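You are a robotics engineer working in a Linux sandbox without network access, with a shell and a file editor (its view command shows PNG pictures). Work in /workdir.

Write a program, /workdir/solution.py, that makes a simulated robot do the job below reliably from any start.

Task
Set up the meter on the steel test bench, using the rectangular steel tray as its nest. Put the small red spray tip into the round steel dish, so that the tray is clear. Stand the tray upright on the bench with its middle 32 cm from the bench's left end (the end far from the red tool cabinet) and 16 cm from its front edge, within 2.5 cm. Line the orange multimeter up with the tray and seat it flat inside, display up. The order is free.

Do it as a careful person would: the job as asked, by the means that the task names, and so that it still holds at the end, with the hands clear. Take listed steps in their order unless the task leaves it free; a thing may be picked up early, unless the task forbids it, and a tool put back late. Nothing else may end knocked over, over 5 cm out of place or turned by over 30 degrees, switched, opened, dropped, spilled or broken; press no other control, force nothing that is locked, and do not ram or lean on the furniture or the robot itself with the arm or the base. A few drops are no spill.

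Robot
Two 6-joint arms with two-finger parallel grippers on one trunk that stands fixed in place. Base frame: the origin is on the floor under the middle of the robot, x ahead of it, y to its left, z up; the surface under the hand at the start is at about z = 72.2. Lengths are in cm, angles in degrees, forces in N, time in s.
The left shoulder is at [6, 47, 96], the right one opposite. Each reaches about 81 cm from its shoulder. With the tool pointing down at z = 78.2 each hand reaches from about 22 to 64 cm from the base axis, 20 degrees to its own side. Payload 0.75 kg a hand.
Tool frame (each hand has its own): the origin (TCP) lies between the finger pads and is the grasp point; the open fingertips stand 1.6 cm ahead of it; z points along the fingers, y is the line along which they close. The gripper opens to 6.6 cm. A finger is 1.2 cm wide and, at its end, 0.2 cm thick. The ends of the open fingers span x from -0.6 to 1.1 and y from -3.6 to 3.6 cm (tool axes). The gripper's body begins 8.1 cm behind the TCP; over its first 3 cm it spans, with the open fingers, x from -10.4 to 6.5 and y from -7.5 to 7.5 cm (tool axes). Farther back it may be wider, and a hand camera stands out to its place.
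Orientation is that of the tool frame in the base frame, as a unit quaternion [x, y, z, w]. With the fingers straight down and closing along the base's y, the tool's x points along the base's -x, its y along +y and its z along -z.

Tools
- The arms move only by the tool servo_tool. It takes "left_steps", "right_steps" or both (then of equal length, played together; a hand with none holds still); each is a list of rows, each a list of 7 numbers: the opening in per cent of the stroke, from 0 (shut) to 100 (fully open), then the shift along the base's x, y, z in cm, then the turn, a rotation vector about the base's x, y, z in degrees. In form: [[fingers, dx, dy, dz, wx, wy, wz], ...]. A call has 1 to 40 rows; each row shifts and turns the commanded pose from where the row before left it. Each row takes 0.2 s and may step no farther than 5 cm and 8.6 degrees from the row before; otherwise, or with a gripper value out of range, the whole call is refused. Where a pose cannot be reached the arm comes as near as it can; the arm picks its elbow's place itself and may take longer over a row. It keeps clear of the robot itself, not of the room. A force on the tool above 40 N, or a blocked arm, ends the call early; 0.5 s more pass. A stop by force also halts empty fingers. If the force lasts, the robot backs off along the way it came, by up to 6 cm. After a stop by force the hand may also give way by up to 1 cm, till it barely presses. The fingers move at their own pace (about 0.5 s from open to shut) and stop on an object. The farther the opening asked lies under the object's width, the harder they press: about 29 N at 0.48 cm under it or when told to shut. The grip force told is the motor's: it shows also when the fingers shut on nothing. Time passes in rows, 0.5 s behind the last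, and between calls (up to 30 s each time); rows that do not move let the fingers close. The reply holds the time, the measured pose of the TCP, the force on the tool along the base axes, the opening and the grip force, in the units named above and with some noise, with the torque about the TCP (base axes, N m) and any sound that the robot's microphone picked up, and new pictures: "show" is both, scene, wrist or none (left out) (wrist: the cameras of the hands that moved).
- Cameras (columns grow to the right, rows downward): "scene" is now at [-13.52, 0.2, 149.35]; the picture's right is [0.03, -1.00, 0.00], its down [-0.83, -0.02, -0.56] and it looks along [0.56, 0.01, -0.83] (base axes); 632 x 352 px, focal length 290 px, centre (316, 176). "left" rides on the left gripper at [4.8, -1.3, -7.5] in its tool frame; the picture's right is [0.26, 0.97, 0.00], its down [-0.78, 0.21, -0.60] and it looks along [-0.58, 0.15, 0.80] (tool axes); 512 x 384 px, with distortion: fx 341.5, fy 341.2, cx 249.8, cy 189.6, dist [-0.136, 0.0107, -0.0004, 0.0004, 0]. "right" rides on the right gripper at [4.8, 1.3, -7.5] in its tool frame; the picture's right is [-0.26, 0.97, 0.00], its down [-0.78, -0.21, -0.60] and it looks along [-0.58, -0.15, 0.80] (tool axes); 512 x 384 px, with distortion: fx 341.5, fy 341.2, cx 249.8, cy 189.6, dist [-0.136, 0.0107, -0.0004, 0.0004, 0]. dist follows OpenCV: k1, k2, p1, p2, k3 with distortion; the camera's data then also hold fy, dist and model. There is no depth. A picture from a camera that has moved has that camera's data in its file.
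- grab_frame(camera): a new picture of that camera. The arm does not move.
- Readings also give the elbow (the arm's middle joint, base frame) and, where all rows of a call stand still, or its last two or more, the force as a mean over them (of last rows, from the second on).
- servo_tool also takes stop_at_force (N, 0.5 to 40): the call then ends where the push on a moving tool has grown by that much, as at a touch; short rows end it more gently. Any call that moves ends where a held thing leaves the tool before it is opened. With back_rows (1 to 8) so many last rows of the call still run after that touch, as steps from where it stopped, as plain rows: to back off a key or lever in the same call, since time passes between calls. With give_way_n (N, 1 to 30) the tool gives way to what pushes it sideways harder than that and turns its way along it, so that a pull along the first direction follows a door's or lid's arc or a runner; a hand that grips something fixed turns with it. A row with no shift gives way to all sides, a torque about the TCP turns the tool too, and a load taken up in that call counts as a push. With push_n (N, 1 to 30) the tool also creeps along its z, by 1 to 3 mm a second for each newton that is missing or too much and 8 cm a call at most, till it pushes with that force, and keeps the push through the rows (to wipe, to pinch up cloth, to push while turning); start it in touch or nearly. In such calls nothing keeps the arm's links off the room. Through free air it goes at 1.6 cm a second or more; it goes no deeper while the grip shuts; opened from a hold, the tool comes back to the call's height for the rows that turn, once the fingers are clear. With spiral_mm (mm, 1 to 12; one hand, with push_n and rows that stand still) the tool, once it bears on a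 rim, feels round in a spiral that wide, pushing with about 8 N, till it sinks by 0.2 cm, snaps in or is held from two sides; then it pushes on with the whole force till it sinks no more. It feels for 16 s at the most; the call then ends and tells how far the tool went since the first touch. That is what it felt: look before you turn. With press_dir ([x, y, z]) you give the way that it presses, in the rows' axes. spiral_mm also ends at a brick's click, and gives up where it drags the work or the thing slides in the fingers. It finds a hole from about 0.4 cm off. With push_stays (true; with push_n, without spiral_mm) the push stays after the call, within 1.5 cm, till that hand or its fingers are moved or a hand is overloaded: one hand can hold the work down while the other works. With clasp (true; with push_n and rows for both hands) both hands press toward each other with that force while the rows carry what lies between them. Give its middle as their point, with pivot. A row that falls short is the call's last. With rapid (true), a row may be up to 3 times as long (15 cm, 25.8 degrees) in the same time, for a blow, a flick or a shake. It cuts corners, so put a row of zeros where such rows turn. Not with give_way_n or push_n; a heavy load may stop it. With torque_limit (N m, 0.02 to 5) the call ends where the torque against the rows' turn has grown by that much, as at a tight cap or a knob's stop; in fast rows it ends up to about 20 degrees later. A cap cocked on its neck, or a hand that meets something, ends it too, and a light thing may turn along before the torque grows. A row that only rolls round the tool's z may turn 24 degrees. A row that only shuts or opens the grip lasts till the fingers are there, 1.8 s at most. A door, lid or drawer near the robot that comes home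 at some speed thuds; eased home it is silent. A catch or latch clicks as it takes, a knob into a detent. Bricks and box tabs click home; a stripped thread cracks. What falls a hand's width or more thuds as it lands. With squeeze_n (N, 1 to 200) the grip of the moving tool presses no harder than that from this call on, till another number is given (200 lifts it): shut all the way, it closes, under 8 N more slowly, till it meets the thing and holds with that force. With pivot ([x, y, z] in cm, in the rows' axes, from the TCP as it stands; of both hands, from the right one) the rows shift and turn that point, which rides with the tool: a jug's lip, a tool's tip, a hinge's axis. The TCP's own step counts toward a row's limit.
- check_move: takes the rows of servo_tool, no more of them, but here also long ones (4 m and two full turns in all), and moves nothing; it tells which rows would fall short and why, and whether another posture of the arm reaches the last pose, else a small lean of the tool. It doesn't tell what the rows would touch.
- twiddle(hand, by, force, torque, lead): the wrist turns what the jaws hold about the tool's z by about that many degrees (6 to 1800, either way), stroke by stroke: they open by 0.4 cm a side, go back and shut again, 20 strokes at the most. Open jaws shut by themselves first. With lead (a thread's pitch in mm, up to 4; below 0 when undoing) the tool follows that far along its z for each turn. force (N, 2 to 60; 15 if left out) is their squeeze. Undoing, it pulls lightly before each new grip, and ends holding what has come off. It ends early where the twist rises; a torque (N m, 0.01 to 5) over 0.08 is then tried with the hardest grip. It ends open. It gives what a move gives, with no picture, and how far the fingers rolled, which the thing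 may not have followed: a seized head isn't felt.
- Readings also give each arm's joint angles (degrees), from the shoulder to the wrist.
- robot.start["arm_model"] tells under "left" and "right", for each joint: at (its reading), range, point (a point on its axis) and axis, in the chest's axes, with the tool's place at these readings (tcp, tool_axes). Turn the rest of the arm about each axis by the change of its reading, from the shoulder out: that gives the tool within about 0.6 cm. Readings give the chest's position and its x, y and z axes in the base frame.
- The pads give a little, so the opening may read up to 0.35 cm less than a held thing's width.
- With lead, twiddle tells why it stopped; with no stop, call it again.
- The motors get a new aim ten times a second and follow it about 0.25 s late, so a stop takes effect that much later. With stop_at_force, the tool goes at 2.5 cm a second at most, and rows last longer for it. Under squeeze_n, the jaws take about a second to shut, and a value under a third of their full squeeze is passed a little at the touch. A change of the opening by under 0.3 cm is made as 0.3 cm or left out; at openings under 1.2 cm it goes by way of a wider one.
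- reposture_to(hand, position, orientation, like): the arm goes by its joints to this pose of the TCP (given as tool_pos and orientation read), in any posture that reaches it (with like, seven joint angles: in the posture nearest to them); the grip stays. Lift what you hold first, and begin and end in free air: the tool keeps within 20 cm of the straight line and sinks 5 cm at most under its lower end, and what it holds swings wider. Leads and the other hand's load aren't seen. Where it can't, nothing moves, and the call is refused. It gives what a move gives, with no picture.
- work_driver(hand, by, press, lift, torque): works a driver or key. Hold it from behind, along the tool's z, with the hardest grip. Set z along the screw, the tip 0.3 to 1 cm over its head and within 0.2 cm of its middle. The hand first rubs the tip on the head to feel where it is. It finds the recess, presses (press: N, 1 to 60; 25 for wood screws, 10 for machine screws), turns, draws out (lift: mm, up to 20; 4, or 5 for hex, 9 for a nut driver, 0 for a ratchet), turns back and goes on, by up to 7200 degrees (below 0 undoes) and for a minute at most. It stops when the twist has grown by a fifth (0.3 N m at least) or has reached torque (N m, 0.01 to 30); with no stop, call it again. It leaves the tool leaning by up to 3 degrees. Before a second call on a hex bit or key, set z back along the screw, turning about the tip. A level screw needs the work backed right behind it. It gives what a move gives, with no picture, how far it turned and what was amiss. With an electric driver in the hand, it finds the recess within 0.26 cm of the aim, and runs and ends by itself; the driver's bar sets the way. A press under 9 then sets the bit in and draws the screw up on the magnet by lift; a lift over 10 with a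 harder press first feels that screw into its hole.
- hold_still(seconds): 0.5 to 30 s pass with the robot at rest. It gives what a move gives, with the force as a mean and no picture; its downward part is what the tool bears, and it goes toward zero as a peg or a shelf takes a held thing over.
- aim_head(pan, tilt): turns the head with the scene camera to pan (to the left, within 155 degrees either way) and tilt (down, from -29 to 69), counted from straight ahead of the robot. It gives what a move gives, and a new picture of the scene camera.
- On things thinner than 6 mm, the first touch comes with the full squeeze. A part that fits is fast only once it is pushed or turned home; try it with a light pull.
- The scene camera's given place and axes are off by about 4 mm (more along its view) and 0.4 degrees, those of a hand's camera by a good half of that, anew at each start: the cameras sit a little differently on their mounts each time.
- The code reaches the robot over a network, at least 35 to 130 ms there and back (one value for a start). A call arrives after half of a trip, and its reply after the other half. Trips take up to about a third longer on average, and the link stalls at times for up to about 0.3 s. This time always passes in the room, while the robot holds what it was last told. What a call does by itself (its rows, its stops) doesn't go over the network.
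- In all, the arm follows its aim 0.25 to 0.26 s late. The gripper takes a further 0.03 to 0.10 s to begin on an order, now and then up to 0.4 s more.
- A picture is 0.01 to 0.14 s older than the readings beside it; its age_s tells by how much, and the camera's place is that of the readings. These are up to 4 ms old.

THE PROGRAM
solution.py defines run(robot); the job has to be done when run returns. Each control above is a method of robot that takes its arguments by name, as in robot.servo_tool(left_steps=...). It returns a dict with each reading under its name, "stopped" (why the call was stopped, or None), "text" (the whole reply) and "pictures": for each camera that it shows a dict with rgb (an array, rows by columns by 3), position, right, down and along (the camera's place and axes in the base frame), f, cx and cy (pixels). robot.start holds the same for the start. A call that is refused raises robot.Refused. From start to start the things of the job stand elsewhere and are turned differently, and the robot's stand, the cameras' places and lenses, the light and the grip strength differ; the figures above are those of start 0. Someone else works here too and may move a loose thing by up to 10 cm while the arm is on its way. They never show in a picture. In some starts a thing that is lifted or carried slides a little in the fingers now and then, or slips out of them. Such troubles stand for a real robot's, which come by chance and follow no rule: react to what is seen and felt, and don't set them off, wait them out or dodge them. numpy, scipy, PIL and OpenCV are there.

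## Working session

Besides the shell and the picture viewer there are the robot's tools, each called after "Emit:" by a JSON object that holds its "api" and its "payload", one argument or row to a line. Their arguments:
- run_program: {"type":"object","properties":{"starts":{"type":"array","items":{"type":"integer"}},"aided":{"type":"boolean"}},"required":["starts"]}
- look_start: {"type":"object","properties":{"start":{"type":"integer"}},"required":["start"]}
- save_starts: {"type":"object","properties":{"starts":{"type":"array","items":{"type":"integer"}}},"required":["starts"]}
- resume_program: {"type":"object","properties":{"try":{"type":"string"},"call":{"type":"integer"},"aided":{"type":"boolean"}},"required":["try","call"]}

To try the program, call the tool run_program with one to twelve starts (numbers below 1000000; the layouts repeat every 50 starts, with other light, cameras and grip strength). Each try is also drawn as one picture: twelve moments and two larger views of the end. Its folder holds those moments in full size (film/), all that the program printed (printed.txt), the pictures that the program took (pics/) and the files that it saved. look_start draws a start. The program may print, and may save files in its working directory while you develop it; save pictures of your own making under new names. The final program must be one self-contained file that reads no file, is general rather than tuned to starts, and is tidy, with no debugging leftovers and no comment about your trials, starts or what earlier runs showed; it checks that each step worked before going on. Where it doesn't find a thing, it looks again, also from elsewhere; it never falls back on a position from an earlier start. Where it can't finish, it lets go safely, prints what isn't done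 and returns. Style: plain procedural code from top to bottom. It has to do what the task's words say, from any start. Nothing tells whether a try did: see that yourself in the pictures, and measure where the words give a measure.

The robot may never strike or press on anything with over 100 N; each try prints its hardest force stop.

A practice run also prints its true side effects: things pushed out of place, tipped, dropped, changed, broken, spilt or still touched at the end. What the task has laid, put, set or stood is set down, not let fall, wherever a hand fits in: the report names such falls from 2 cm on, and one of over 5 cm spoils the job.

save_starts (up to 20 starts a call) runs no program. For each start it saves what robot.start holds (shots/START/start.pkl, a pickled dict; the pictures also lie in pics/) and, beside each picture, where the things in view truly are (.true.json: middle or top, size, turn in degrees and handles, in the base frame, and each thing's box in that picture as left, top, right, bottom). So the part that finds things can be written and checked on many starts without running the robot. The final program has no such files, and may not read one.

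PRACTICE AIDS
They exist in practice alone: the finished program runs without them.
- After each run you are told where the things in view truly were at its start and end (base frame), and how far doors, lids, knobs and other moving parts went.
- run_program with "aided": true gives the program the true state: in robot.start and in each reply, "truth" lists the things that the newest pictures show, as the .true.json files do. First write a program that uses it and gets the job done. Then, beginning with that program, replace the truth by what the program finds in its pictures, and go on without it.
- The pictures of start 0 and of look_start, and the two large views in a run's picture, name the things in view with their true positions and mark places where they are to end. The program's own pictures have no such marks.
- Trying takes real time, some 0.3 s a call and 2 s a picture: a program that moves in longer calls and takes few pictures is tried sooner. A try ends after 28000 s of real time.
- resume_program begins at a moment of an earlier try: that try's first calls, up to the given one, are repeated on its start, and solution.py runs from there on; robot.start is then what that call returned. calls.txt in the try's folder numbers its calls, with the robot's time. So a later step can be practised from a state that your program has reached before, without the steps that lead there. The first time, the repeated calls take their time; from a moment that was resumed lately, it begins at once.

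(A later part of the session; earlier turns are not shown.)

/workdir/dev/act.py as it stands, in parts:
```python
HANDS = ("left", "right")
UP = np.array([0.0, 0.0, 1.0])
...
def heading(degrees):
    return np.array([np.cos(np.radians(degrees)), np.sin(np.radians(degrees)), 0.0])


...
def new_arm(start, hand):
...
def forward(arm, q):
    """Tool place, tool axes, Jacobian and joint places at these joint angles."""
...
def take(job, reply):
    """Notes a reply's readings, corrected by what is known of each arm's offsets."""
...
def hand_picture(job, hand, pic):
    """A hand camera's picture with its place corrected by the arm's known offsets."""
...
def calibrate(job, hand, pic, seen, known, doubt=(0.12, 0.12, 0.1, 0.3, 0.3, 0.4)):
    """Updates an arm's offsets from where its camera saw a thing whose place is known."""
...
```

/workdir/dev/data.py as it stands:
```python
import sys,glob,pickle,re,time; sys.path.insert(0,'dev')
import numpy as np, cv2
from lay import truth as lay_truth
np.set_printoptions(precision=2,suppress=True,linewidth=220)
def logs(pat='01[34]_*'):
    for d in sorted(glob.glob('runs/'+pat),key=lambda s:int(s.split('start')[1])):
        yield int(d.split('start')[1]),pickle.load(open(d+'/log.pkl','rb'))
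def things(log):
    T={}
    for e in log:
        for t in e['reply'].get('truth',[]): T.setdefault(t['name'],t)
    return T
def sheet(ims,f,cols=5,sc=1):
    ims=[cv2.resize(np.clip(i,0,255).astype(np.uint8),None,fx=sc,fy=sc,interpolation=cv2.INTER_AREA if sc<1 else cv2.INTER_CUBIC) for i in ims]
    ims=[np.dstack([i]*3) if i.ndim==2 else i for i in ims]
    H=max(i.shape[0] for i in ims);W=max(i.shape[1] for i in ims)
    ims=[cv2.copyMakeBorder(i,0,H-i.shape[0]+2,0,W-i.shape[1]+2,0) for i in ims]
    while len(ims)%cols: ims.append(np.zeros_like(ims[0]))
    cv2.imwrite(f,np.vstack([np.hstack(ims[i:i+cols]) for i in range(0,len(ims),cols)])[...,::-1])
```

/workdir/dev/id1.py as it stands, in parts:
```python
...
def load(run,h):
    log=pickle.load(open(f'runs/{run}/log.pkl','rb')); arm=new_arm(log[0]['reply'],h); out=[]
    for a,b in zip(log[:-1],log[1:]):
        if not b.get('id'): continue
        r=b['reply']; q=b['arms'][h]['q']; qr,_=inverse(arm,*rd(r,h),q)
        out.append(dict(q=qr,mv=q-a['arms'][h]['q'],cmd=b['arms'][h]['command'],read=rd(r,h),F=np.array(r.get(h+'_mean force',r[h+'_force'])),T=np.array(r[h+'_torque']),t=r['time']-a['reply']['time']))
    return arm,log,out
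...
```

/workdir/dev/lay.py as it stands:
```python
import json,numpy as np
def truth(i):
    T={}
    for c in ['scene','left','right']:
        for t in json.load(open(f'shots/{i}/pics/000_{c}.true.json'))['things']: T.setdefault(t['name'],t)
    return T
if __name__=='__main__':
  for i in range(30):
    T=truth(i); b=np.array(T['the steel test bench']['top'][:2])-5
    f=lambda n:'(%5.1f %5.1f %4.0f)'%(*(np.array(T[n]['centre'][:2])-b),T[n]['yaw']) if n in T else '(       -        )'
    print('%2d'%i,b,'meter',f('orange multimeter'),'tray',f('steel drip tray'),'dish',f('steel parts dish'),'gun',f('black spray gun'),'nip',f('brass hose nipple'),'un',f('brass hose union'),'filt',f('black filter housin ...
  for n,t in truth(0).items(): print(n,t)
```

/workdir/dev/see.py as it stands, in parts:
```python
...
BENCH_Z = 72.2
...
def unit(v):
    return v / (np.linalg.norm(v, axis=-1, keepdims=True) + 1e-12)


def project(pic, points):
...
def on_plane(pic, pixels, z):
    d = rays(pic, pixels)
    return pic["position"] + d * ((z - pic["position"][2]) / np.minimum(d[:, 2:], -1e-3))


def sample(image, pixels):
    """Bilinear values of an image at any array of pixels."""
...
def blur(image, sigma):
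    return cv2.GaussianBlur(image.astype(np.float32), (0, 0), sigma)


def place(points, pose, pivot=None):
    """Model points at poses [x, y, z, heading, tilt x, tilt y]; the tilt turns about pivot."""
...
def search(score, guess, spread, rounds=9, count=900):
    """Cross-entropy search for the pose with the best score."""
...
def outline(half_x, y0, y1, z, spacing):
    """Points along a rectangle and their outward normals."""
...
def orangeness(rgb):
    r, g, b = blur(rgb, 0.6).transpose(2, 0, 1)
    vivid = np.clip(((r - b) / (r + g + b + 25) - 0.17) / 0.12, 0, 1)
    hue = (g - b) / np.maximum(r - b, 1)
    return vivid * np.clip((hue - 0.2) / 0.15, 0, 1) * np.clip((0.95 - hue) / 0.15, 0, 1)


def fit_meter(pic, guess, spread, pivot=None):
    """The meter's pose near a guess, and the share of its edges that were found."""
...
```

View /workdir/viz/a.png

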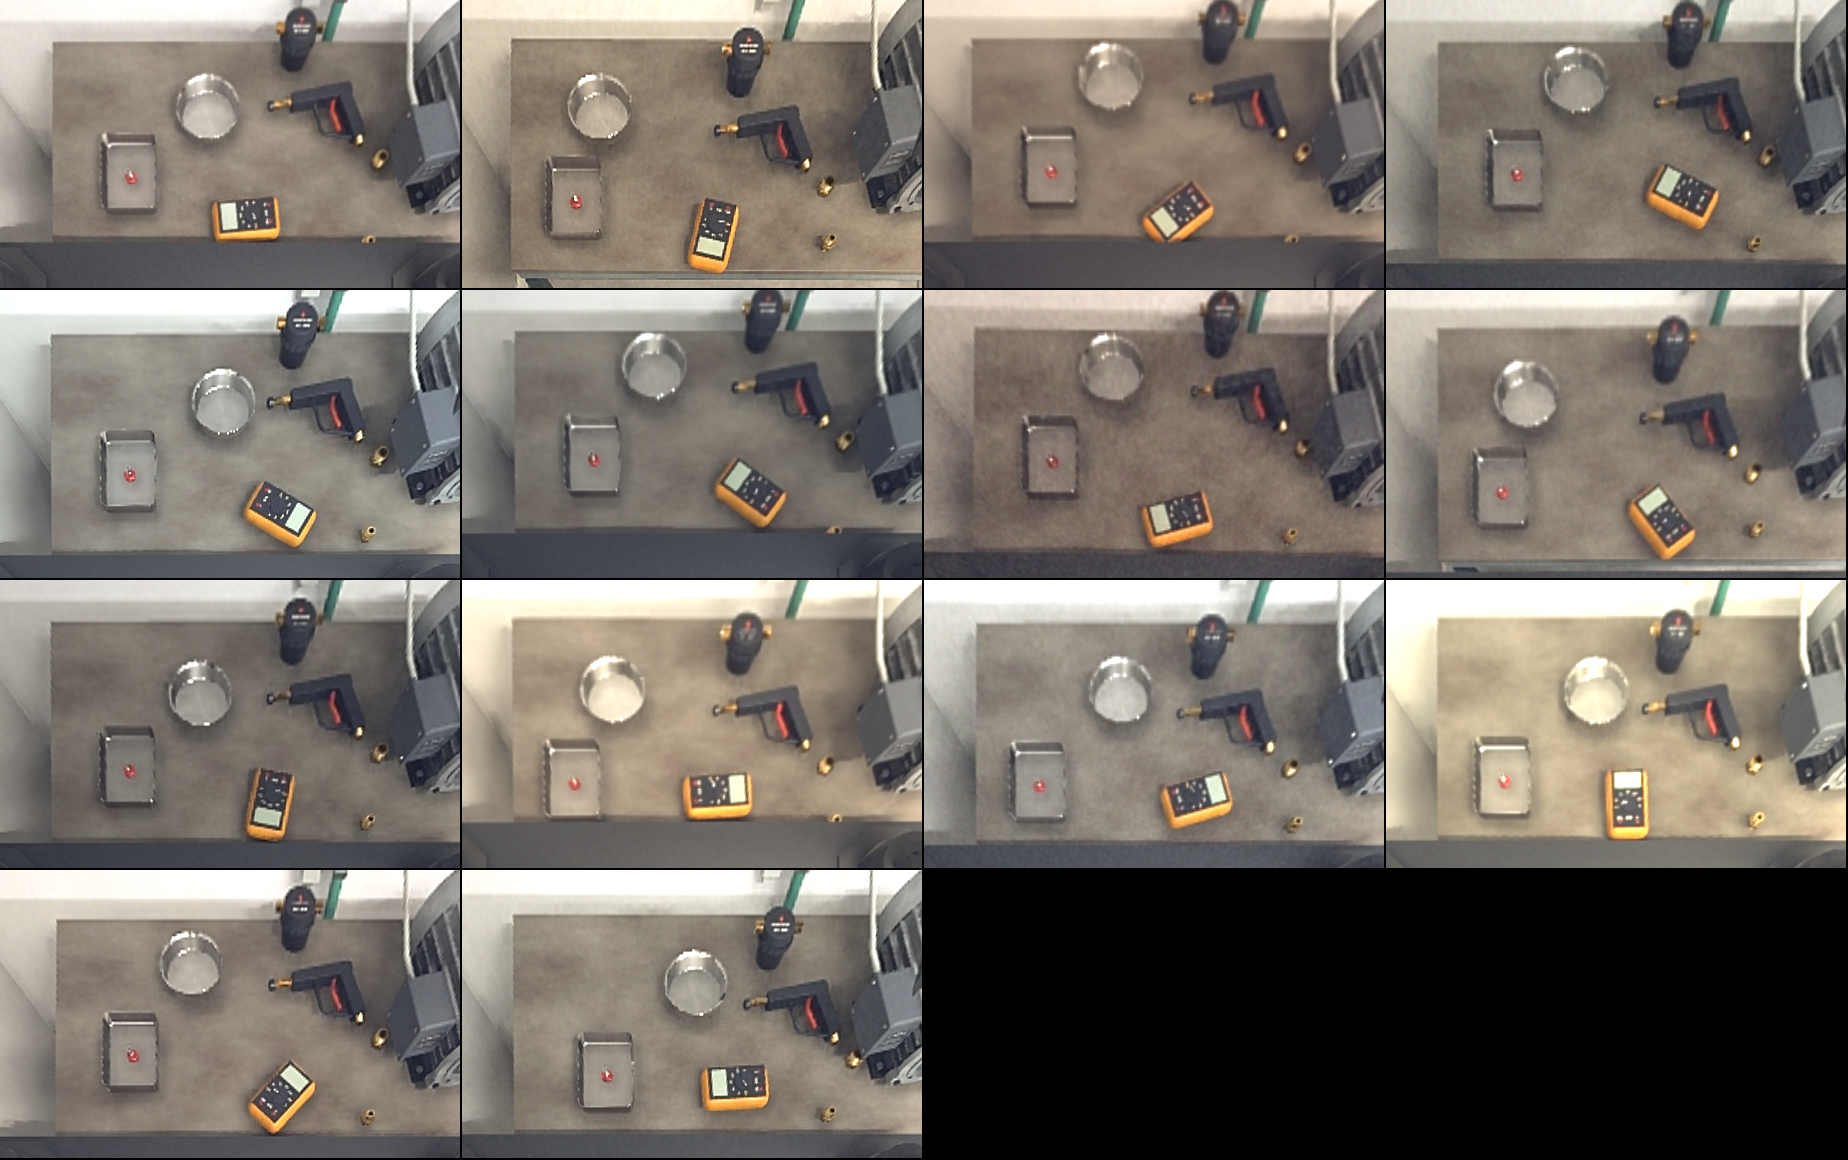

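```bash
cd /workdir; cat > dev/lib.py <<'EOF'
import copy
from data import *
LOG=[]
exec(open('dev/see.py').read()); exec(open('dev/act.py').read())
def tp(T,n): t=T[n]; return np.array([*t['centre'][:2],BENCH_Z,t['yaw'],0,0])
def newjob(log):
    job={}
    for h in HANDS: job[h]=new_arm(log[0]['reply'],h)
    take(job,log[0]['reply']); return job
def dots(im,pic,P,col=(0,255,0),sc=1,off=(0,0)):
    for u in project(pic,P): cv2.circle(im,tuple(np.round((u-off+.5)*sc-.5).astype(int).tolist()),1,col,-1)
    return im
EOF
cat > dev/v2.py <<'EOF'
from lib import *
ims=[];im2=[]
for s,log in list(logs())[:8]:
    T=things(log); job=newjob(log); take(job,log[3]['reply']); g=tp(T,'orange multimeter')
    pic=hand_picture(job,'left',job['reply']['pictures']['left'])
    v,q=fit_meter(pic,g,[1.2,1.2,.8,3,2.5,2.5],pic['pivot']); print(s,q,calibrate(job,'left',pic,v,g))
    take(job,log[5]['reply']); pic=hand_picture(job,'left',job['reply']['pictures']['left'])
    t=tp(T,'steel drip tray'); P=place(outline(6.5,-9,9,3.5,1.5)[0],t)
    im=np.clip(pic['rgb']*1.6,0,255).astype(np.uint8); dots(im,pic,P); dots(im,pic,t[None,:3]+UP*.4,(0,0,255)); ims.append(im)
    pic=log[2]['reply']['pictures']['scene']; c=np.round(project(pic,t[:3]+UP*2)).astype(int)-[38,32]
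    im=cv2.resize(np.clip(pic['rgb'][c[1]:c[1]+64,c[0]:c[0]+76]*1.6,0,255).astype(np.uint8),None,fx=6,fy=6,interpolation=cv2.INTER_CUBIC)
    im2.append(im)
sheet(ims+im2,'viz/a.png',4,.9)
EOF
python3 dev/v2.py
```

```text
0 0.8769230769230769 [-0.57 -0.44  0.29 -2.91 -0.22 -3.  ]
1 0.9024390243902439 [-0.45  0.17  0.29 -0.86 -0.92  1.61]
2 0.8846153846153846 [-0.73 -0.29  0.62 -3.32 -0.39  5.26]
3 0.9444444444444444 [ 0.26  0.97  0.53 -3.79  4.24  3.5 ]
4 0.8076923076923077 [-0.72 -0.03  0.35 -1.81  0.77  2.57]
6 0.9354838709677419 [ 0.28  0.65  0.01 -0.43  1.49  1.33]
7 0.8846153846153846 [-0.35  0.2   0.32 -2.03  0.21  0.93]
9 0.88 [ 0.21  0.06  0.53 -1.17  1.96  0.28]
```

View /workdir/viz/a.png

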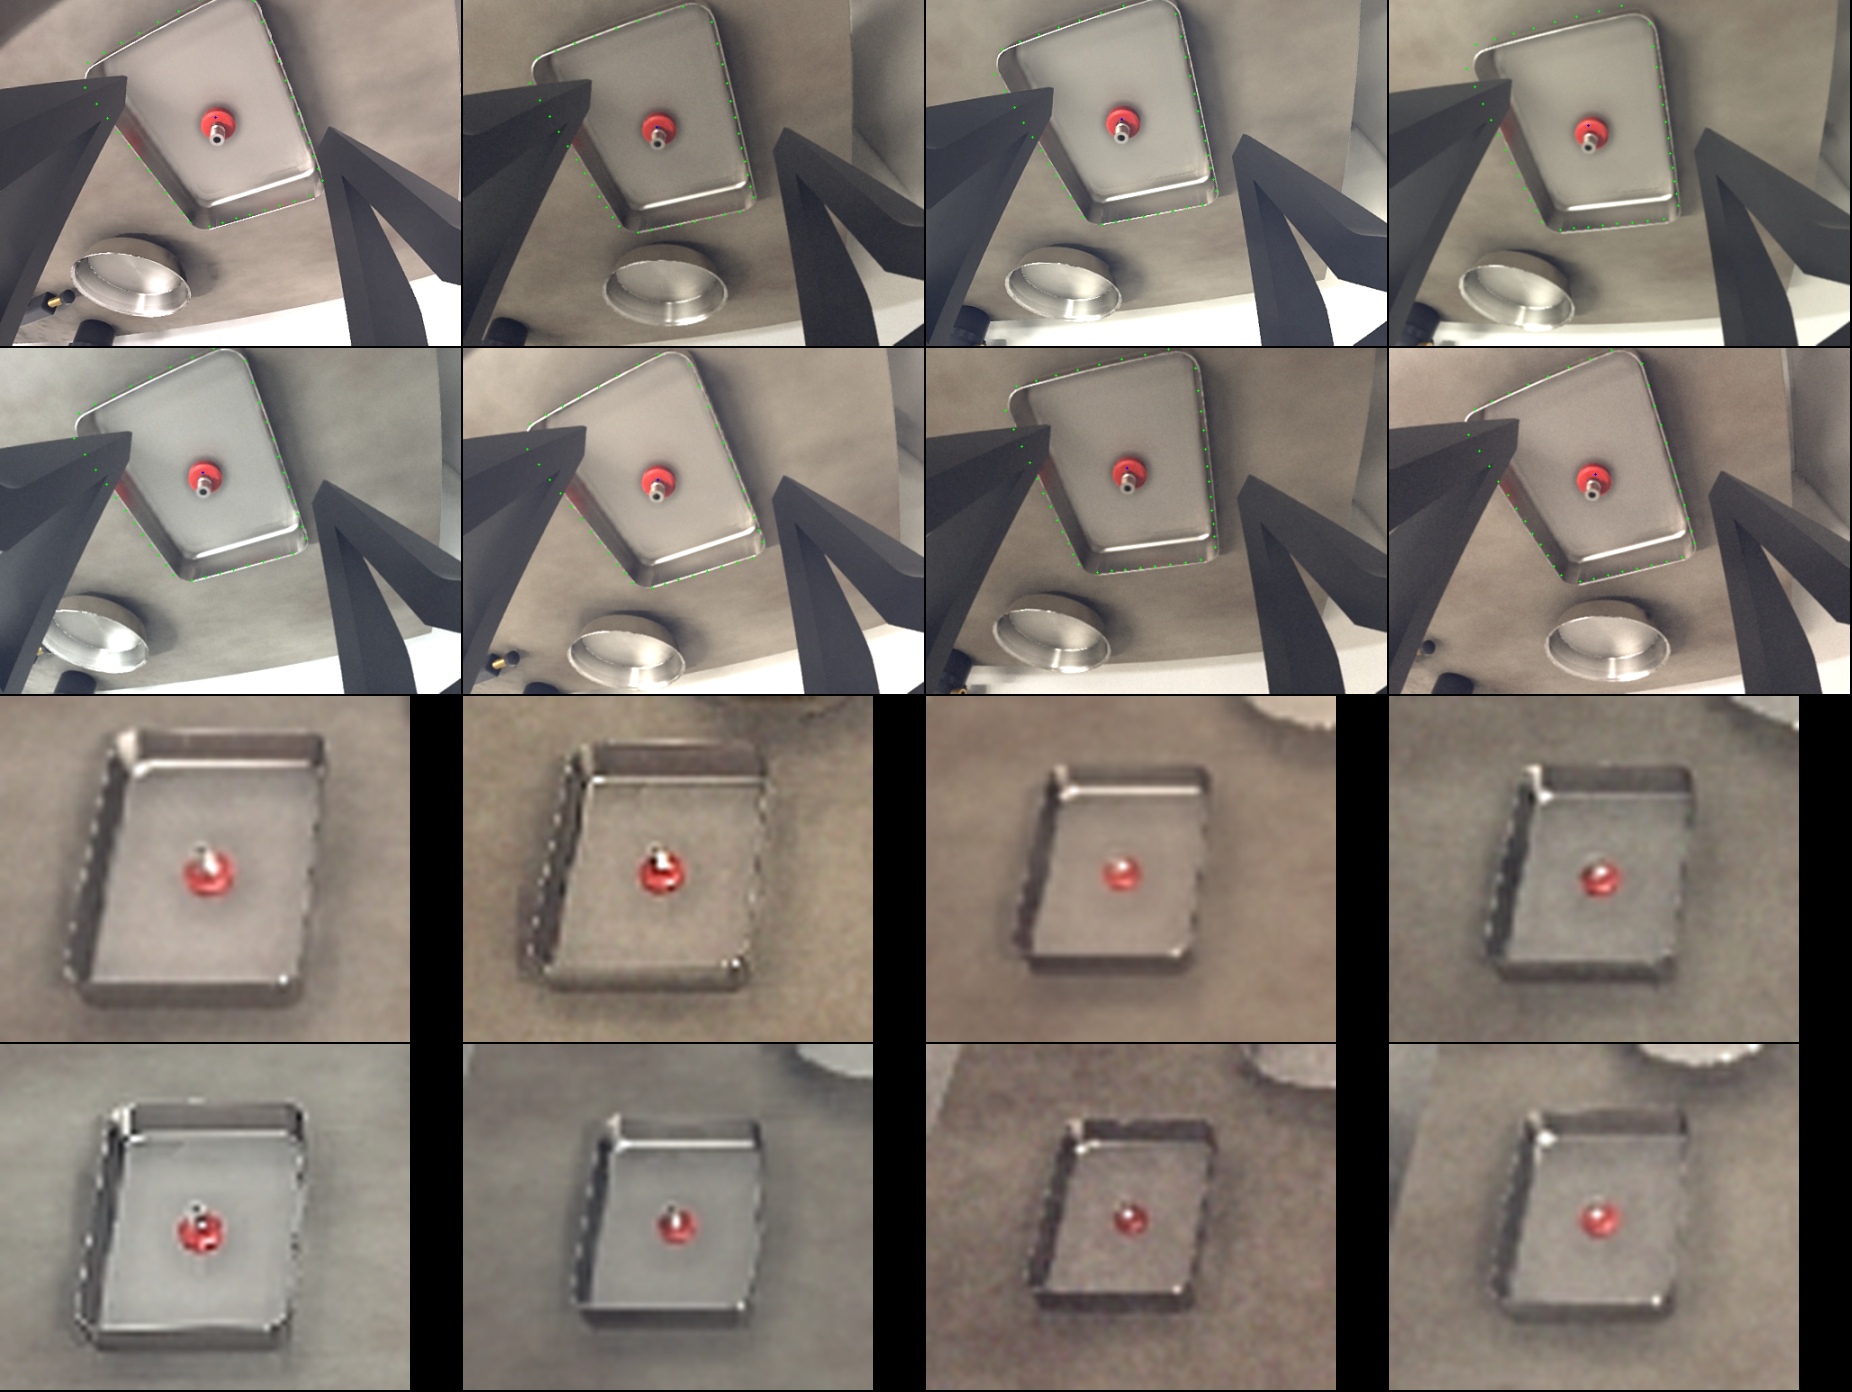

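```bash
cd /workdir; cat > dev/v3.py <<'EOF'
from lib import *
for s,log in logs():
    T=things(log); job=newjob(log)
    # platform edges
    out=[]
    pic=log[2]['reply']['pictures']['scene']
    xs=np.arange(12,26,.05); P=np.stack(np.broadcast_arrays(xs[None],np.arange(15,35,.5)[:,None],83.3),-1)
    prof=sample(blur(pic['rgb'][...,0],.5),project(pic,P)).mean(0); out.append(xs[np.gradient(prof).argmax()])
    if len(log)>8:
        take(job,log[3]['reply']); g=tp(T,'orange multimeter')
        pic=hand_picture(job,'left',job['reply']['pictures']['left'])
        v,q=fit_meter(pic,g,[1.2,1.2,.8,3,2.5,2.5],pic['pivot']); calibrate(job,'left',pic,v,g)
        e=[e for e in log if 'left' in e['reply'].get('pictures',{})][3]
        take(job,e['reply']); pic=hand_picture(job,'left',job['reply']['pictures']['left'])
        zs=np.arange(74,88,.05); P=np.stack(np.broadcast_arrays(19.,np.arange(24,28,.2)[:,None],zs[None]),-1)
        gr=np.gradient(sample(blur(pic['rgb'][...,0],.7),project(pic,P)).mean(0)); out+=[zs[gr.argmin()],zs[100:][gr[100:].argmax()],pic['position']]
    print(s,out)
a=job['left']; print(a['points'],a['tcp'],np.degrees(a['range']),np.degrees(a['at']),a['axes'])
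print([ (len(e['reply'].get('pictures',{})),e['reply']['time']) for e in log])
EOF
python3 dev/v3.py; cat runs/014_start1/calls.txt | cut -c1-200
```

```text
0 [np.float64(19.500000000000107)]
1 [np.float64(18.30000000000009)]
2 [np.float64(19.75000000000011)]
3 [np.float64(18.9500000000001)]
4 [np.float64(18.500000000000092)]
6 [np.float64(19.0000000000001)]
7 [np.float64(19.300000000000104)]
9 [np.float64(18.30000000000009)]
13 [np.float64(19.250000000000103)]
17 [np.float64(19.80000000000011)]
19 [np.float64(18.600000000000094)]
20 [np.float64(24.55000000000018)]
22 [np.float64(17.200000000000074)]
26 [np.float64(18.900000000000098)]
[[  6.01  47.01  91.2 ]
 [  6.01  47.01  96.  ]
 [ 14.76  35.9  123.12]
 [ 27.07  20.27 121.04]
 [ 33.23  12.46 120.  ]
 [ 33.14  12.57 109.53]] [ 33.07  12.67 100.03] [[-175.  175.]
 [-104.   70.]
 [   2.  178.]
 [-175.  175.]
 [-105.  126.]
 [-175.  175.]] [51.75 16.31 79.65  0.01 84.79 51.64] [[ 0.    0.   -1.  ]
 [ 0.79  0.62  0.  ]
 [ 0.79  0.62  0.  ]
 [-0.62  0.78  0.1 ]
 [ 0.79  0.62 -0.  ]
 [ 0.01 -0.01  1.  ]]
[(3, 0.0), (0, 2.6), (1, 4.0), (3, 7.8), (0, 10.5), (2, 11.5), (1, 16.8), (1, 22.7)]
1 2.6 s servo_tool
2 3.7 s aim_head
3 7.3 s servo_tool
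4 9.9 s servo_tool
5 10.9 s servo_tool
6 16.5 s servo_tool
7 22.0 s servo_tool
```

```bash
cd /workdir; sed -i 's/len(log)>8/len(log)>7/' dev/v3.py; cat >> dev/v3.py <<'EOF'
ims=[log[7]['reply']['pictures']['left']['rgb'][20:260,130:390]*1.4 for s,log in logs('014*')][:4]
sheet(ims,'viz/a.png',4,1.8)
EOF
python3 dev/v3.py | head -14
```

```text
0 [np.float64(19.500000000000107)]
1 [np.float64(18.30000000000009), np.float64(77.79999999999978), np.float64(83.84999999999944), array([42.08, 27.47, 97.06])]
2 [np.float64(19.75000000000011)]
3 [np.float64(18.9500000000001)]
4 [np.float64(18.500000000000092)]
6 [np.float64(19.0000000000001), np.float64(77.99999999999977), np.float64(84.04999999999943), array([42.65, 27.7 , 96.7 ])]
7 [np.float64(19.300000000000104), np.float64(77.89999999999978), np.float64(84.04999999999943), array([42.43, 27.55, 97.03])]
9 [np.float64(18.30000000000009), np.float64(77.94999999999978), np.float64(84.14999999999942), array([42.84, 26.97, 97.24])]
13 [np.float64(19.250000000000103), np.float64(78.19999999999976), np.float64(84.19999999999942), array([42.28, 26.92, 96.77])]
17 [np.float64(19.80000000000011), np.float64(79.14999999999971), np.float64(84.99999999999937), array([42.32, 27.02, 96.95])]
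19 [np.float64(18.600000000000094), np.float64(79.04999999999971), np.float64(84.94999999999938), array([42.28, 27.6 , 97.28])]
20 [np.float64(24.55000000000018), np.float64(77.79999999999978), np.float64(83.94999999999943), array([42.7 , 27.22, 96.79])]
22 [np.float64(17.200000000000074), np.float64(79.1999999999997), np.float64(85.09999999999937), array([42.51, 27.29, 97.41])]
26 [np.float64(18.900000000000098), np.float64(78.59999999999974), np.float64(84.5499999999994), array([42.27, 27.29, 96.95])]
```

View /workdir/viz/a.png

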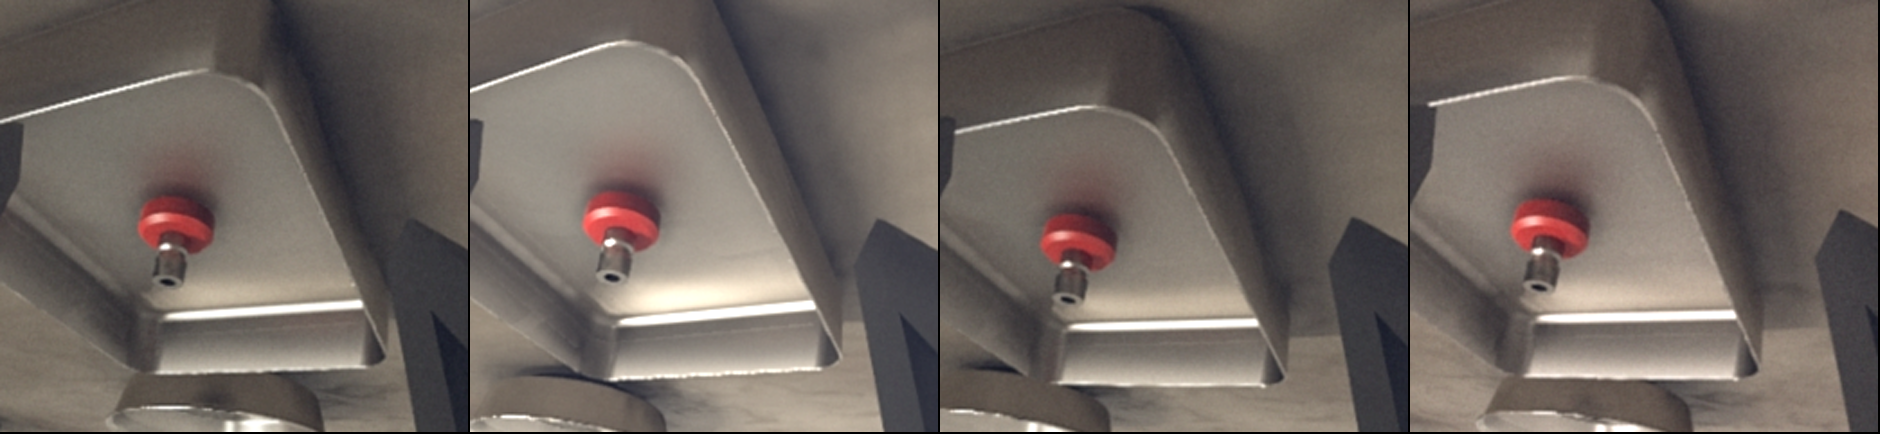

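```bash
cd /workdir; cat > dev/v4.py <<'EOF'
from lib import *
def hand_balls(width):
    balls=[[x,s*(width/2+y),z,r] for s in (-1,1) for x,y,z,r in ((0.2,0.1,1.2,0.6),(0.3,0.3,0,0.9),(0.5,0.6,-1.7,1.3),(0.7,0.8,-3.8,1.9),(0.5,0.8,-6.5,2.0))]
    balls+=[[0,y,-10,2.4] for y in (-5.5,-2,2,5.5)]+[[4.6,0,-8.5,2.2],[-4,0,-13,2.2],[-8,0,-11.5,3.0],[0,0,-14,3.5],[0,0,-19,3.5]]
    return np.array(balls)
ims=[]
for run,k in (('013_start0',2),('013_start0',3),('012_start25',None),('013_start0',5)):
    log=pickle.load(open(f'runs/{run}/log.pkl','rb')); job=newjob(log)
    es=[e for e in log if 'scene' in e['reply'].get('pictures',{})]
    e=log[k] if k else es[12]
    take(job,e['reply']); pic=e['reply']['pictures']['scene']; sc=3
    im=cv2.resize(np.clip(pic['rgb']*2.,0,255).astype(np.uint8),None,fx=sc,fy=sc,interpolation=cv2.INTER_CUBIC)
    for h in HANDS:
        a=job[h]; B=hand_balls(a['width']); P=a['p']+B[:,:3]@a['R'].T; r=B[:,3]
        J=forward(a,a['q'])[3]
        P=np.vstack([P,np.linspace(J[1],J[2],6),np.linspace(J[2],J[4],7)]); r=np.r_[r,[4]*13]
        for u,rr in zip(project(pic,P),r*pic['f']/((P-pic['position'])@pic['along'])): cv2.circle(im,tuple((u*sc+1).astype(int).tolist()),int(rr*sc),(0,255,0),1)
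    ims.append(im[150:750,:950] if k==2 else im[200:800,450:1400])
sheet(ims,'viz/a.png',2)
EOF
python3 dev/v4.py
```

```text
(no output)
```

View /workdir/viz/a.png

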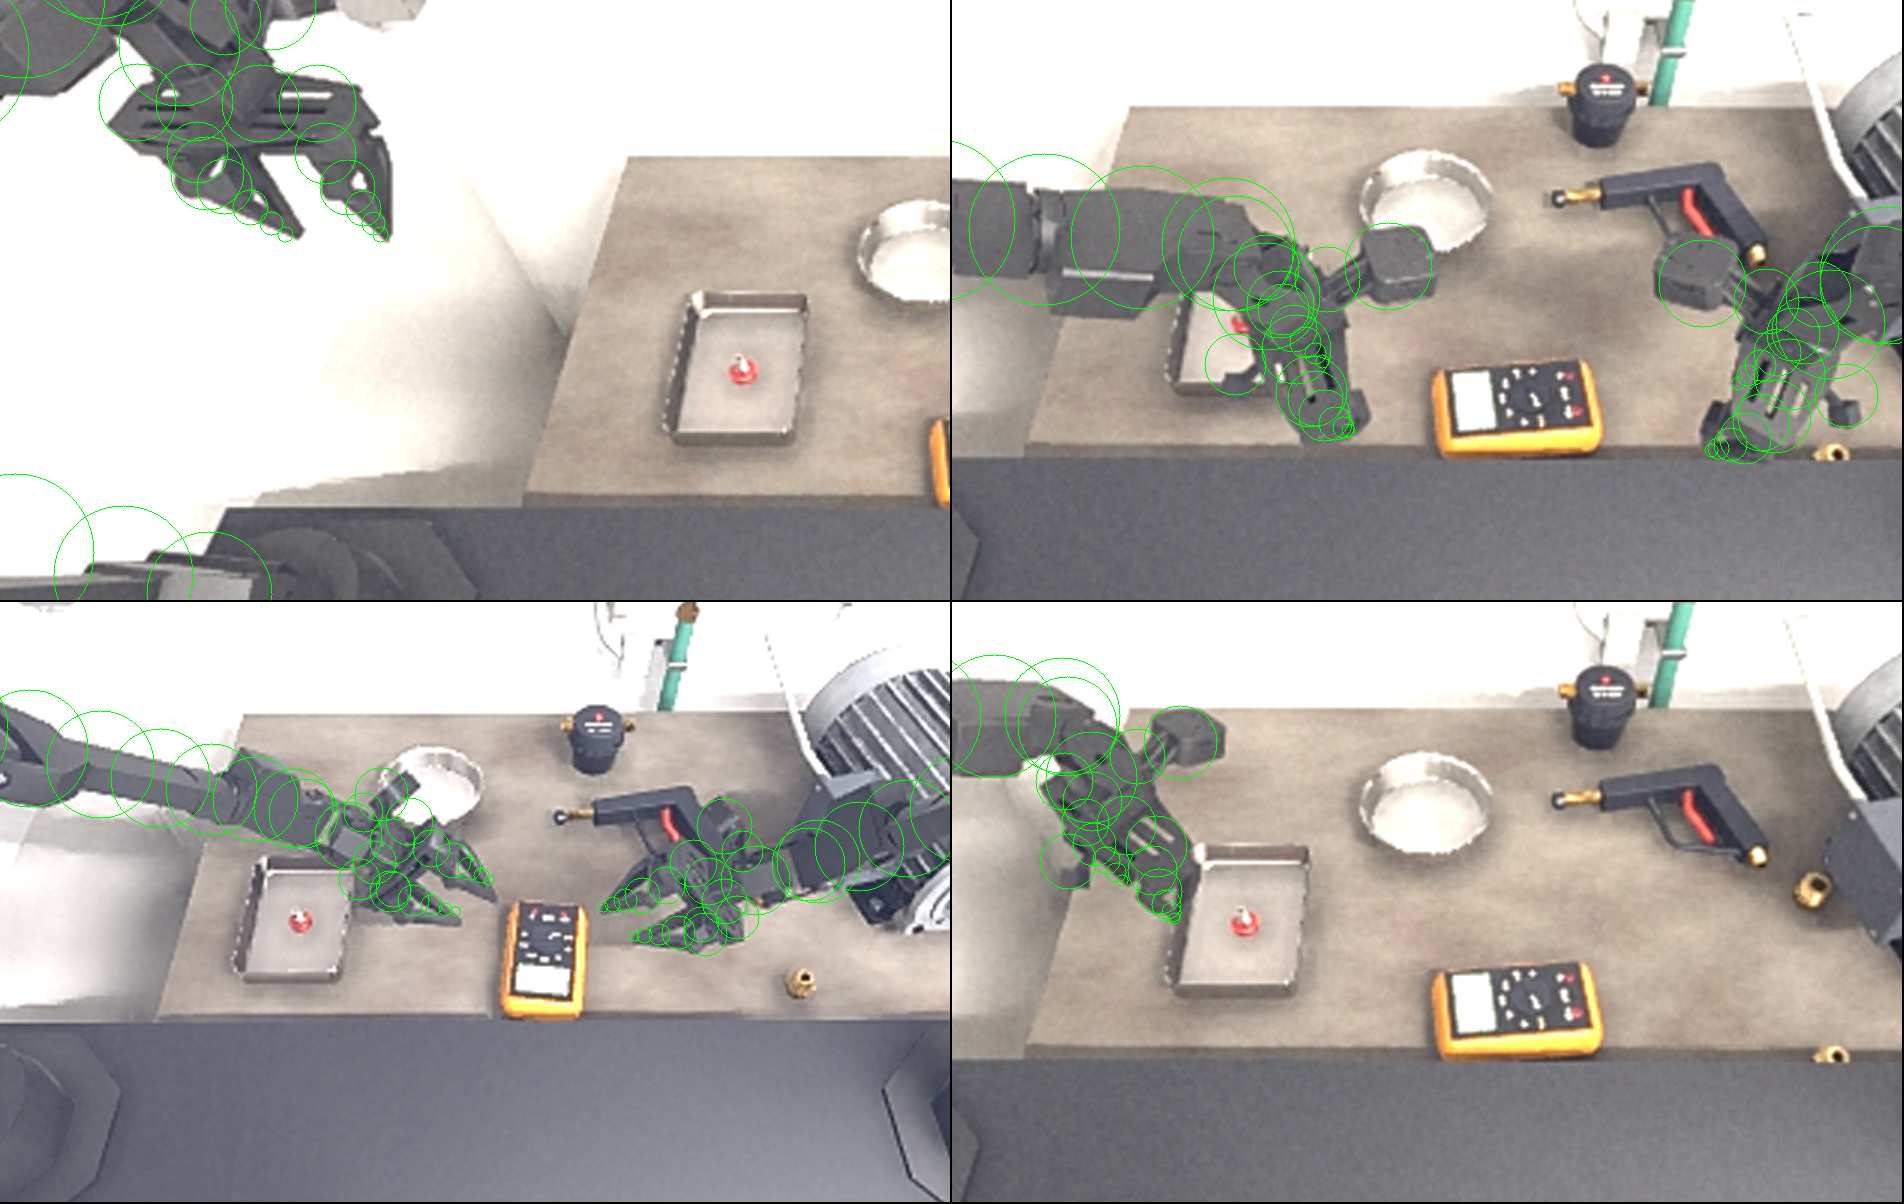

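```bash
cd /workdir; cat > dev/see2.py <<'EOF'


TRAY = np.array([6.5, 9.0, 3.5])         # half width, half length, height
DISH = np.array([7.4, 4.2])              # radius, height
FLOOR = 0.4                              # of the tray and of the dish
PLATFORM = np.array([18.7, 84.0])        # front edge and top of the robot's own platform
GRID = np.stack(np.meshgrid(np.arange(0, 95, 0.5), np.arange(-80, 70, 0.5), indexing="ij"), -1)


def lightness(pic, sigma):
    return blur(np.log(pic["rgb"].mean(2) + 8.0), sigma)


def at_height(xy, z):
    return np.concatenate([xy, np.full(xy.shape[:-1] + (1,), BENCH_Z + z)], -1)


def flat_pose(x, y, turn=0.0):
    return np.array([x, y, BENCH_Z, turn, 0, 0], float)


def scan(score, xs, ys, turns):
    """The best pose of a grid, refined."""
    x, y, turn = (a.ravel() for a in np.meshgrid(xs, ys, turns))
    poses = np.c_[x, y, x * 0 + BENCH_Z, turn, x * 0, x * 0]
    values = np.concatenate([score(part) for part in np.array_split(poses, len(poses) // 4000 + 1)])
    return search(score, poses[values.argmax()], np.array([1.5, 1.5, 1e-3, 8, 1e-3, 1e-3]), 6, 200)


def find_meter(pic):
    """The meter's pose anywhere in a scene picture, or None."""
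    orange = sample(orangeness(pic["rgb"]) * pic["free"], project(pic, at_height(GRID, 3.0)))
    ring = np.zeros((41, 41), np.float32)
    cv2.circle(ring, (20, 20), 13, 1, 10)
    x, y = GRID.reshape(-1, 2)[cv2.filter2D(orange, -1, ring).argmax()]
    pose, quality = fit_meter(pic, flat_pose(x, y), [3, 3, 1e-3, 300, 1e-3, 1e-3])
    return pose if quality > 0.0 else None, quality


def tray_score(pic):
    """Scores tray poses in a scene picture: the walls are darker than the bench and the plain floor."""
    fine, coarse = lightness(pic, 0.7), lightness(pic, 2.5)
    layers = np.dstack([np.clip(coarse - fine, -0.12, 0.12) / 0.12, np.clip(np.abs(coarse - fine) / 0.12, 0, 1)])
    layers *= cv2.erode(pic["free"], np.ones((3, 3)))[..., None]
    rim, out = outline(TRAY[0] - 0.1, 0.1 - TRAY[1], TRAY[1] - 0.1, 3.0, 2.0)
    floor = np.array([[x, y, TRAY[2]] for x in (-3.5, 0, 3.5) for y in (-6, -3.5, 4)] + [[-3.5, 0, TRAY[2]], [3.5, 0, TRAY[2]]])
    probes = np.vstack([rim, rim - [0, 0, 1.1], floor])

    def score(poses):
        values = sample(layers, project(pic, place(probes, poses)))
        toward = unit(pic["position"] - poses[:, :3]) * [1, 1, 0]
        facing = np.abs((place(out, poses * [0, 0, 0, 1, 0, 0]) * toward[:, None]).sum(-1))
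        weight = np.tile(np.minimum(facing + 0.1, 0.35), 2)
        return (values[:, :2 * len(rim), 0] * weight).sum(1) / weight.sum(1) - 0.7 * values[:, 2 * len(rim):, 1].mean(1)

    return score


def dish_score(pic):
    """Scores dish places in a scene picture: its inside is brighter than all that lies round it."""
    layers = np.dstack([lightness(pic, 0.7), pic["free"]])
    ring = np.array([heading(a) for a in range(0, 360, 12)])
    probes = np.vstack([ring * (DISH[0] + d) for d in (-1.8, -0.5, 0.8)]) + UP * DISH[1]

    def score(poses):
        inner, rim, outer = np.split(sample(layers, project(pic, place(probes, poses))), 3, axis=1)
        step = np.clip(rim - outer, -0.4, 0.4) + np.clip(inner - outer, -0.4, 0.4)
        return (step[..., 0] * rim[..., 1] * outer[..., 1] * inner[..., 1]).mean(1) / 0.8

    return score


def redness(rgb):
    r, g, b = blur(rgb, 0.6).transpose(2, 0, 1)
    vivid = np.clip(((r - g) / (r + g + 20) - 0.14) / 0.12, 0, 1)
    return vivid * np.clip((0.4 - (g - b) / np.maximum(r - b, 1)) / 0.15, 0, 1)
EOF
cat >> dev/act.py <<'EOF'


def hand_balls(width):
    """Balls [x, y, z, radius] in tool axes that cover a hand."""
    finger = [[0.2, 0.1, 1.2, 0.6], [0.3, 0.3, 0, 0.9], [0.5, 0.6, -1.7, 1.3], [0.7, 0.8, -3.8, 1.9], [0.5, 1.2, -6.5, 2.3]]
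    body = [[0, y, -9.8, 2.5] for y in (-5.5, -2, 2, 5.5)]
    body += [[4.6, 0, -8.3, 2.0], [-4, 0, -13, 2.2], [-8, 0, -11.5, 3.0], [0, 0, -14, 3.5], [0, 0, -19, 3.5]]
    return np.array([[x, side * (width / 2 + y), z, r] for side in (-1, 1) for x, y, z, r in finger] + body)


def scene_picture(job):
    """The newest scene picture, with 1 in "free" where the robot does not hide the bench."""
    pic = job["reply"]["pictures"]["scene"]
    free = np.ones(pic["rgb"].shape[:2], np.float32)
    for hand in HANDS:
        arm = job[hand]
        balls, joints = hand_balls(arm["width"]), forward(arm, arm["q"])[3]
        points = np.vstack([arm["p"] + balls[:, :3] @ arm["R"].T,
                            np.linspace(joints[1], joints[2], 10), np.linspace(joints[2], joints[4], 10)])
        radii = np.r_[balls[:, 3] + 0.4, [4.5] * 20] * pic["f"] / ((points - pic["position"]) @ pic["along"])
        for centre, radius in zip(np.round(project(pic, points)).astype(int), radii):
            cv2.circle(free, centre.tolist(), int(radius + 0.5), 0, -1)
    platform = np.array([[x, y, PLATFORM[1]] for x, y in ((PLATFORM[0] + 0.6, 60), (PLATFORM[0] + 0.6, -60), (-15, -60), (-15, 60))])
    cv2.fillConvexPoly(free, project(pic, platform).astype(np.int32), 0)
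    return dict(pic, free=free)
EOF
sed -i "s|exec(open('dev/see.py').read()); |exec(open('dev/see.py').read()); exec(open('dev/see2.py').read()); |" dev/lib.py
cat > dev/v5.py <<'EOF'
from lib import *
wrap=lambda a,p=360:(a+p/2)%p-p/2
for s,log in logs():
    T=things(log); job=newjob(log); take(job,log[2]['reply']); pic=scene_picture(job)
    t0=time.time(); m,qm=find_meter(pic); t1=time.time()
    t,qt=scan(tray_score(pic),np.arange(24,66),np.arange(-20,40),np.arange(0,180,9)); t2=time.time()
    d,qd=scan(dish_score(pic),np.arange(24,80),np.arange(-30,40),[0]); t3=time.time()
    r=redness(pic['rgb']); g=tp(T,'red spray tip'); u=project(pic,g[:3]+UP).astype(int); sub=r[u[1]-8:u[1]+9,u[0]-8:u[0]+9]
    c=np.array([(sub.sum(0)*np.arange(17)).sum(),(sub.sum(1)*np.arange(17)).sum()])/sub.sum()+u-8
    e=on_plane(pic,c,BENCH_Z+1.1)[0]-g[:3]
    em=m-tp(T,'orange multimeter'); et=t-tp(T,'steel drip tray'); ed=d-tp(T,'steel parts dish')
    print('%2d tip'%s,e[:2],'%.1f'%(sub.sum()/(pic['f']/93)**2),'meter',em[:2]-e[:2],'%.1f q%.2f'%(wrap(em[3]),qm),'tray',et[:2]-e[:2],'%.1f q%.2f'%(wrap(et[3],180),qt),'dish',ed[:2]-e[:2],'q%.2f'%qd,np.diff([t0,t1,t2,t3]))
EOF
python3 dev/v5.py
```

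```text
 0 tip [-0.09 -0.09] 3.9 meter [0.47 0.22] 0.4 q0.98 tray [ 0.06 -0.09] 0.7 q0.63 dish [0.6 0.2] q0.67 [0.09 0.46 0.06]
 1 tip [0.35 0.76] 4.3 meter [ 0.12 -0.04] -0.2 q1.00 tray [-0.59 -0.3 ] -2.5 q0.51 dish [0.82 0.21] q0.58 [0.08 0.44 0.05]
 2 tip [0.19 0.84] 3.8 meter [ 0.45 -0.03] 0.1 q0.98 tray [ 0.41 -0.07] 0.0 q0.63 dish [0.93 0.22] q0.61 [0.07 0.4  0.05]
 3 tip [-0.3 -0.1] 3.2 meter [0.42 0.14] -0.1 q1.00 tray [-0.01 -0.11] 0.9 q0.65 dish [0.62 0.35] q0.55 [0.07 0.36 0.04]
 4 tip [-0.55  0.28] 4.0 meter [0.52 0.16] -0.2 q1.00 tray [-0.24 -0.16] 0.4 q0.64 dish [0.58 0.28] q0.67 [0.07 0.36 0.04]
 6 tip [-0.22 -0.35] 3.0 meter [0.55 0.04] -0.3 q1.00 tray [23.13  2.63] 88.0 q0.25 dish [0.6  0.38] q0.60 [0.06 0.37 0.04]
 7 tip [0.16 0.37] 2.6 meter [-0.15  0.1 ] -1.0 q1.00 tray [-0.09 -0.05] -0.8 q0.67 dish [-21.56  12.84] q0.41 [0.07 0.41 0.04]
 9 tip [ 0.42 -0.07] 3.5 meter [0.53 0.03] 0.2 q1.00 tray [-0.33 -0.2 ] -1.6 q0.56 dish [0.88 0.5 ] q0.54 [0.08 0.36 0.05]
13 tip [0.08 0.22] 4.2 meter [0.37 0.18] 0.4 q1.00 tray [-0.09 -0.19] 2.1 q0.66 dish [0.45 0.34] q0.57 [0.07 0.37 0.04]
17 tip [0.05 0.22] 3.9 meter [ 0.59 -0.35] 0.5 q0.99 tray [ 0.29 -0.32] 0.1 q0.41 dish [1.17 0.22] q0.58 [0.06 0.37 0.04]
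19 tip [-0.53 -0.08] 3.2 meter [0.5  0.02] 0.2 q0.99 tray [ 0.04 -0.32] -0.1 q0.59 dish [1.02 0.17] q0.60 [0.07 0.36 0.04]
20 tip [0.55 0.01] 3.3 meter [0.46 0.13] -0.8 q0.97 tray [ 0.21 -0.06] -0.1 q0.54 dish [0.89 0.14] q0.70 [0.07 0.37 0.04]
22 tip [-1.17 -0.7 ] 4.0 meter [0.41 0.75] 0.4 q1.00 tray [-0.12  0.05] -0.1 q0.74 dish [0.11 0.37] q0.52 [0.07 0.38 0.04]
26 tip [-0.4   0.35] 3.6 meter [0.38 0.13] 0.3 q0.98 tray [-0.01 -0.25] 0.5 q0.64 dish [0.35 0.37] q0.64 [0.07 0.37 0.04]
```

```bash
cd /workdir; cat > dev/v6.py <<'EOF'
from lib import *
ims=[]
for s,log in logs():
    if s not in (6,7,17,1): continue
    T=things(log); job=newjob(log); take(job,log[2]['reply']); pic=scene_picture(job)
    print(s,search(tray_score(pic),tp(T,'steel drip tray'),np.array([1.5, 1.5, 1e-3, 8, 1e-3, 1e-3])),search(dish_score(pic),tp(T,'steel parts dish'),np.array([1.5, 1.5, 1e-3, 8, 1e-3, 1e-3])))
    im=pic['rgb']*1.6; im[...,1]*=0.6+0.4*pic['free']; ims.append(im[60:240,140:450])
sheet(ims,'viz/a.png',2,2.5)
EOF
python3 dev/v6.py
```

```text
1 (array([ 46.92,  20.88,  72.2 , -91.3 ,   0.  ,   0.  ]), np.float64(0.5066513716580627)) (array([  68.24,   14.95,   72.2 , -110.73,    0.  ,   -0.  ]), np.float32(0.58040833))
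6 (array([ 40.63,  16.57,  72.2 , -88.73,  -0.  ,   0.  ]), np.float64(0.6688761843777024)) (array([ 61.03,   2.05,  72.2 , -91.45,   0.  ,   0.  ]), np.float32(0.60114986))
7 (array([ 45.12,  27.37,  72.2 , -90.08,   0.  ,  -0.  ]), np.float64(0.7403118018992244)) (array([ 65.3 ,  12.59,  72.2 , -93.1 ,  -0.  ,  -0.  ]), np.float32(0.4600115))
17 (array([ 32.61,  21.39,  72.2 , -88.36,   0.  ,   0.  ]), np.float64(0.49019215902086)) (array([53.23, 11.94, 72.2 ,  5.8 ,  0.  , -0.  ]), np.float32(0.5791702))
```

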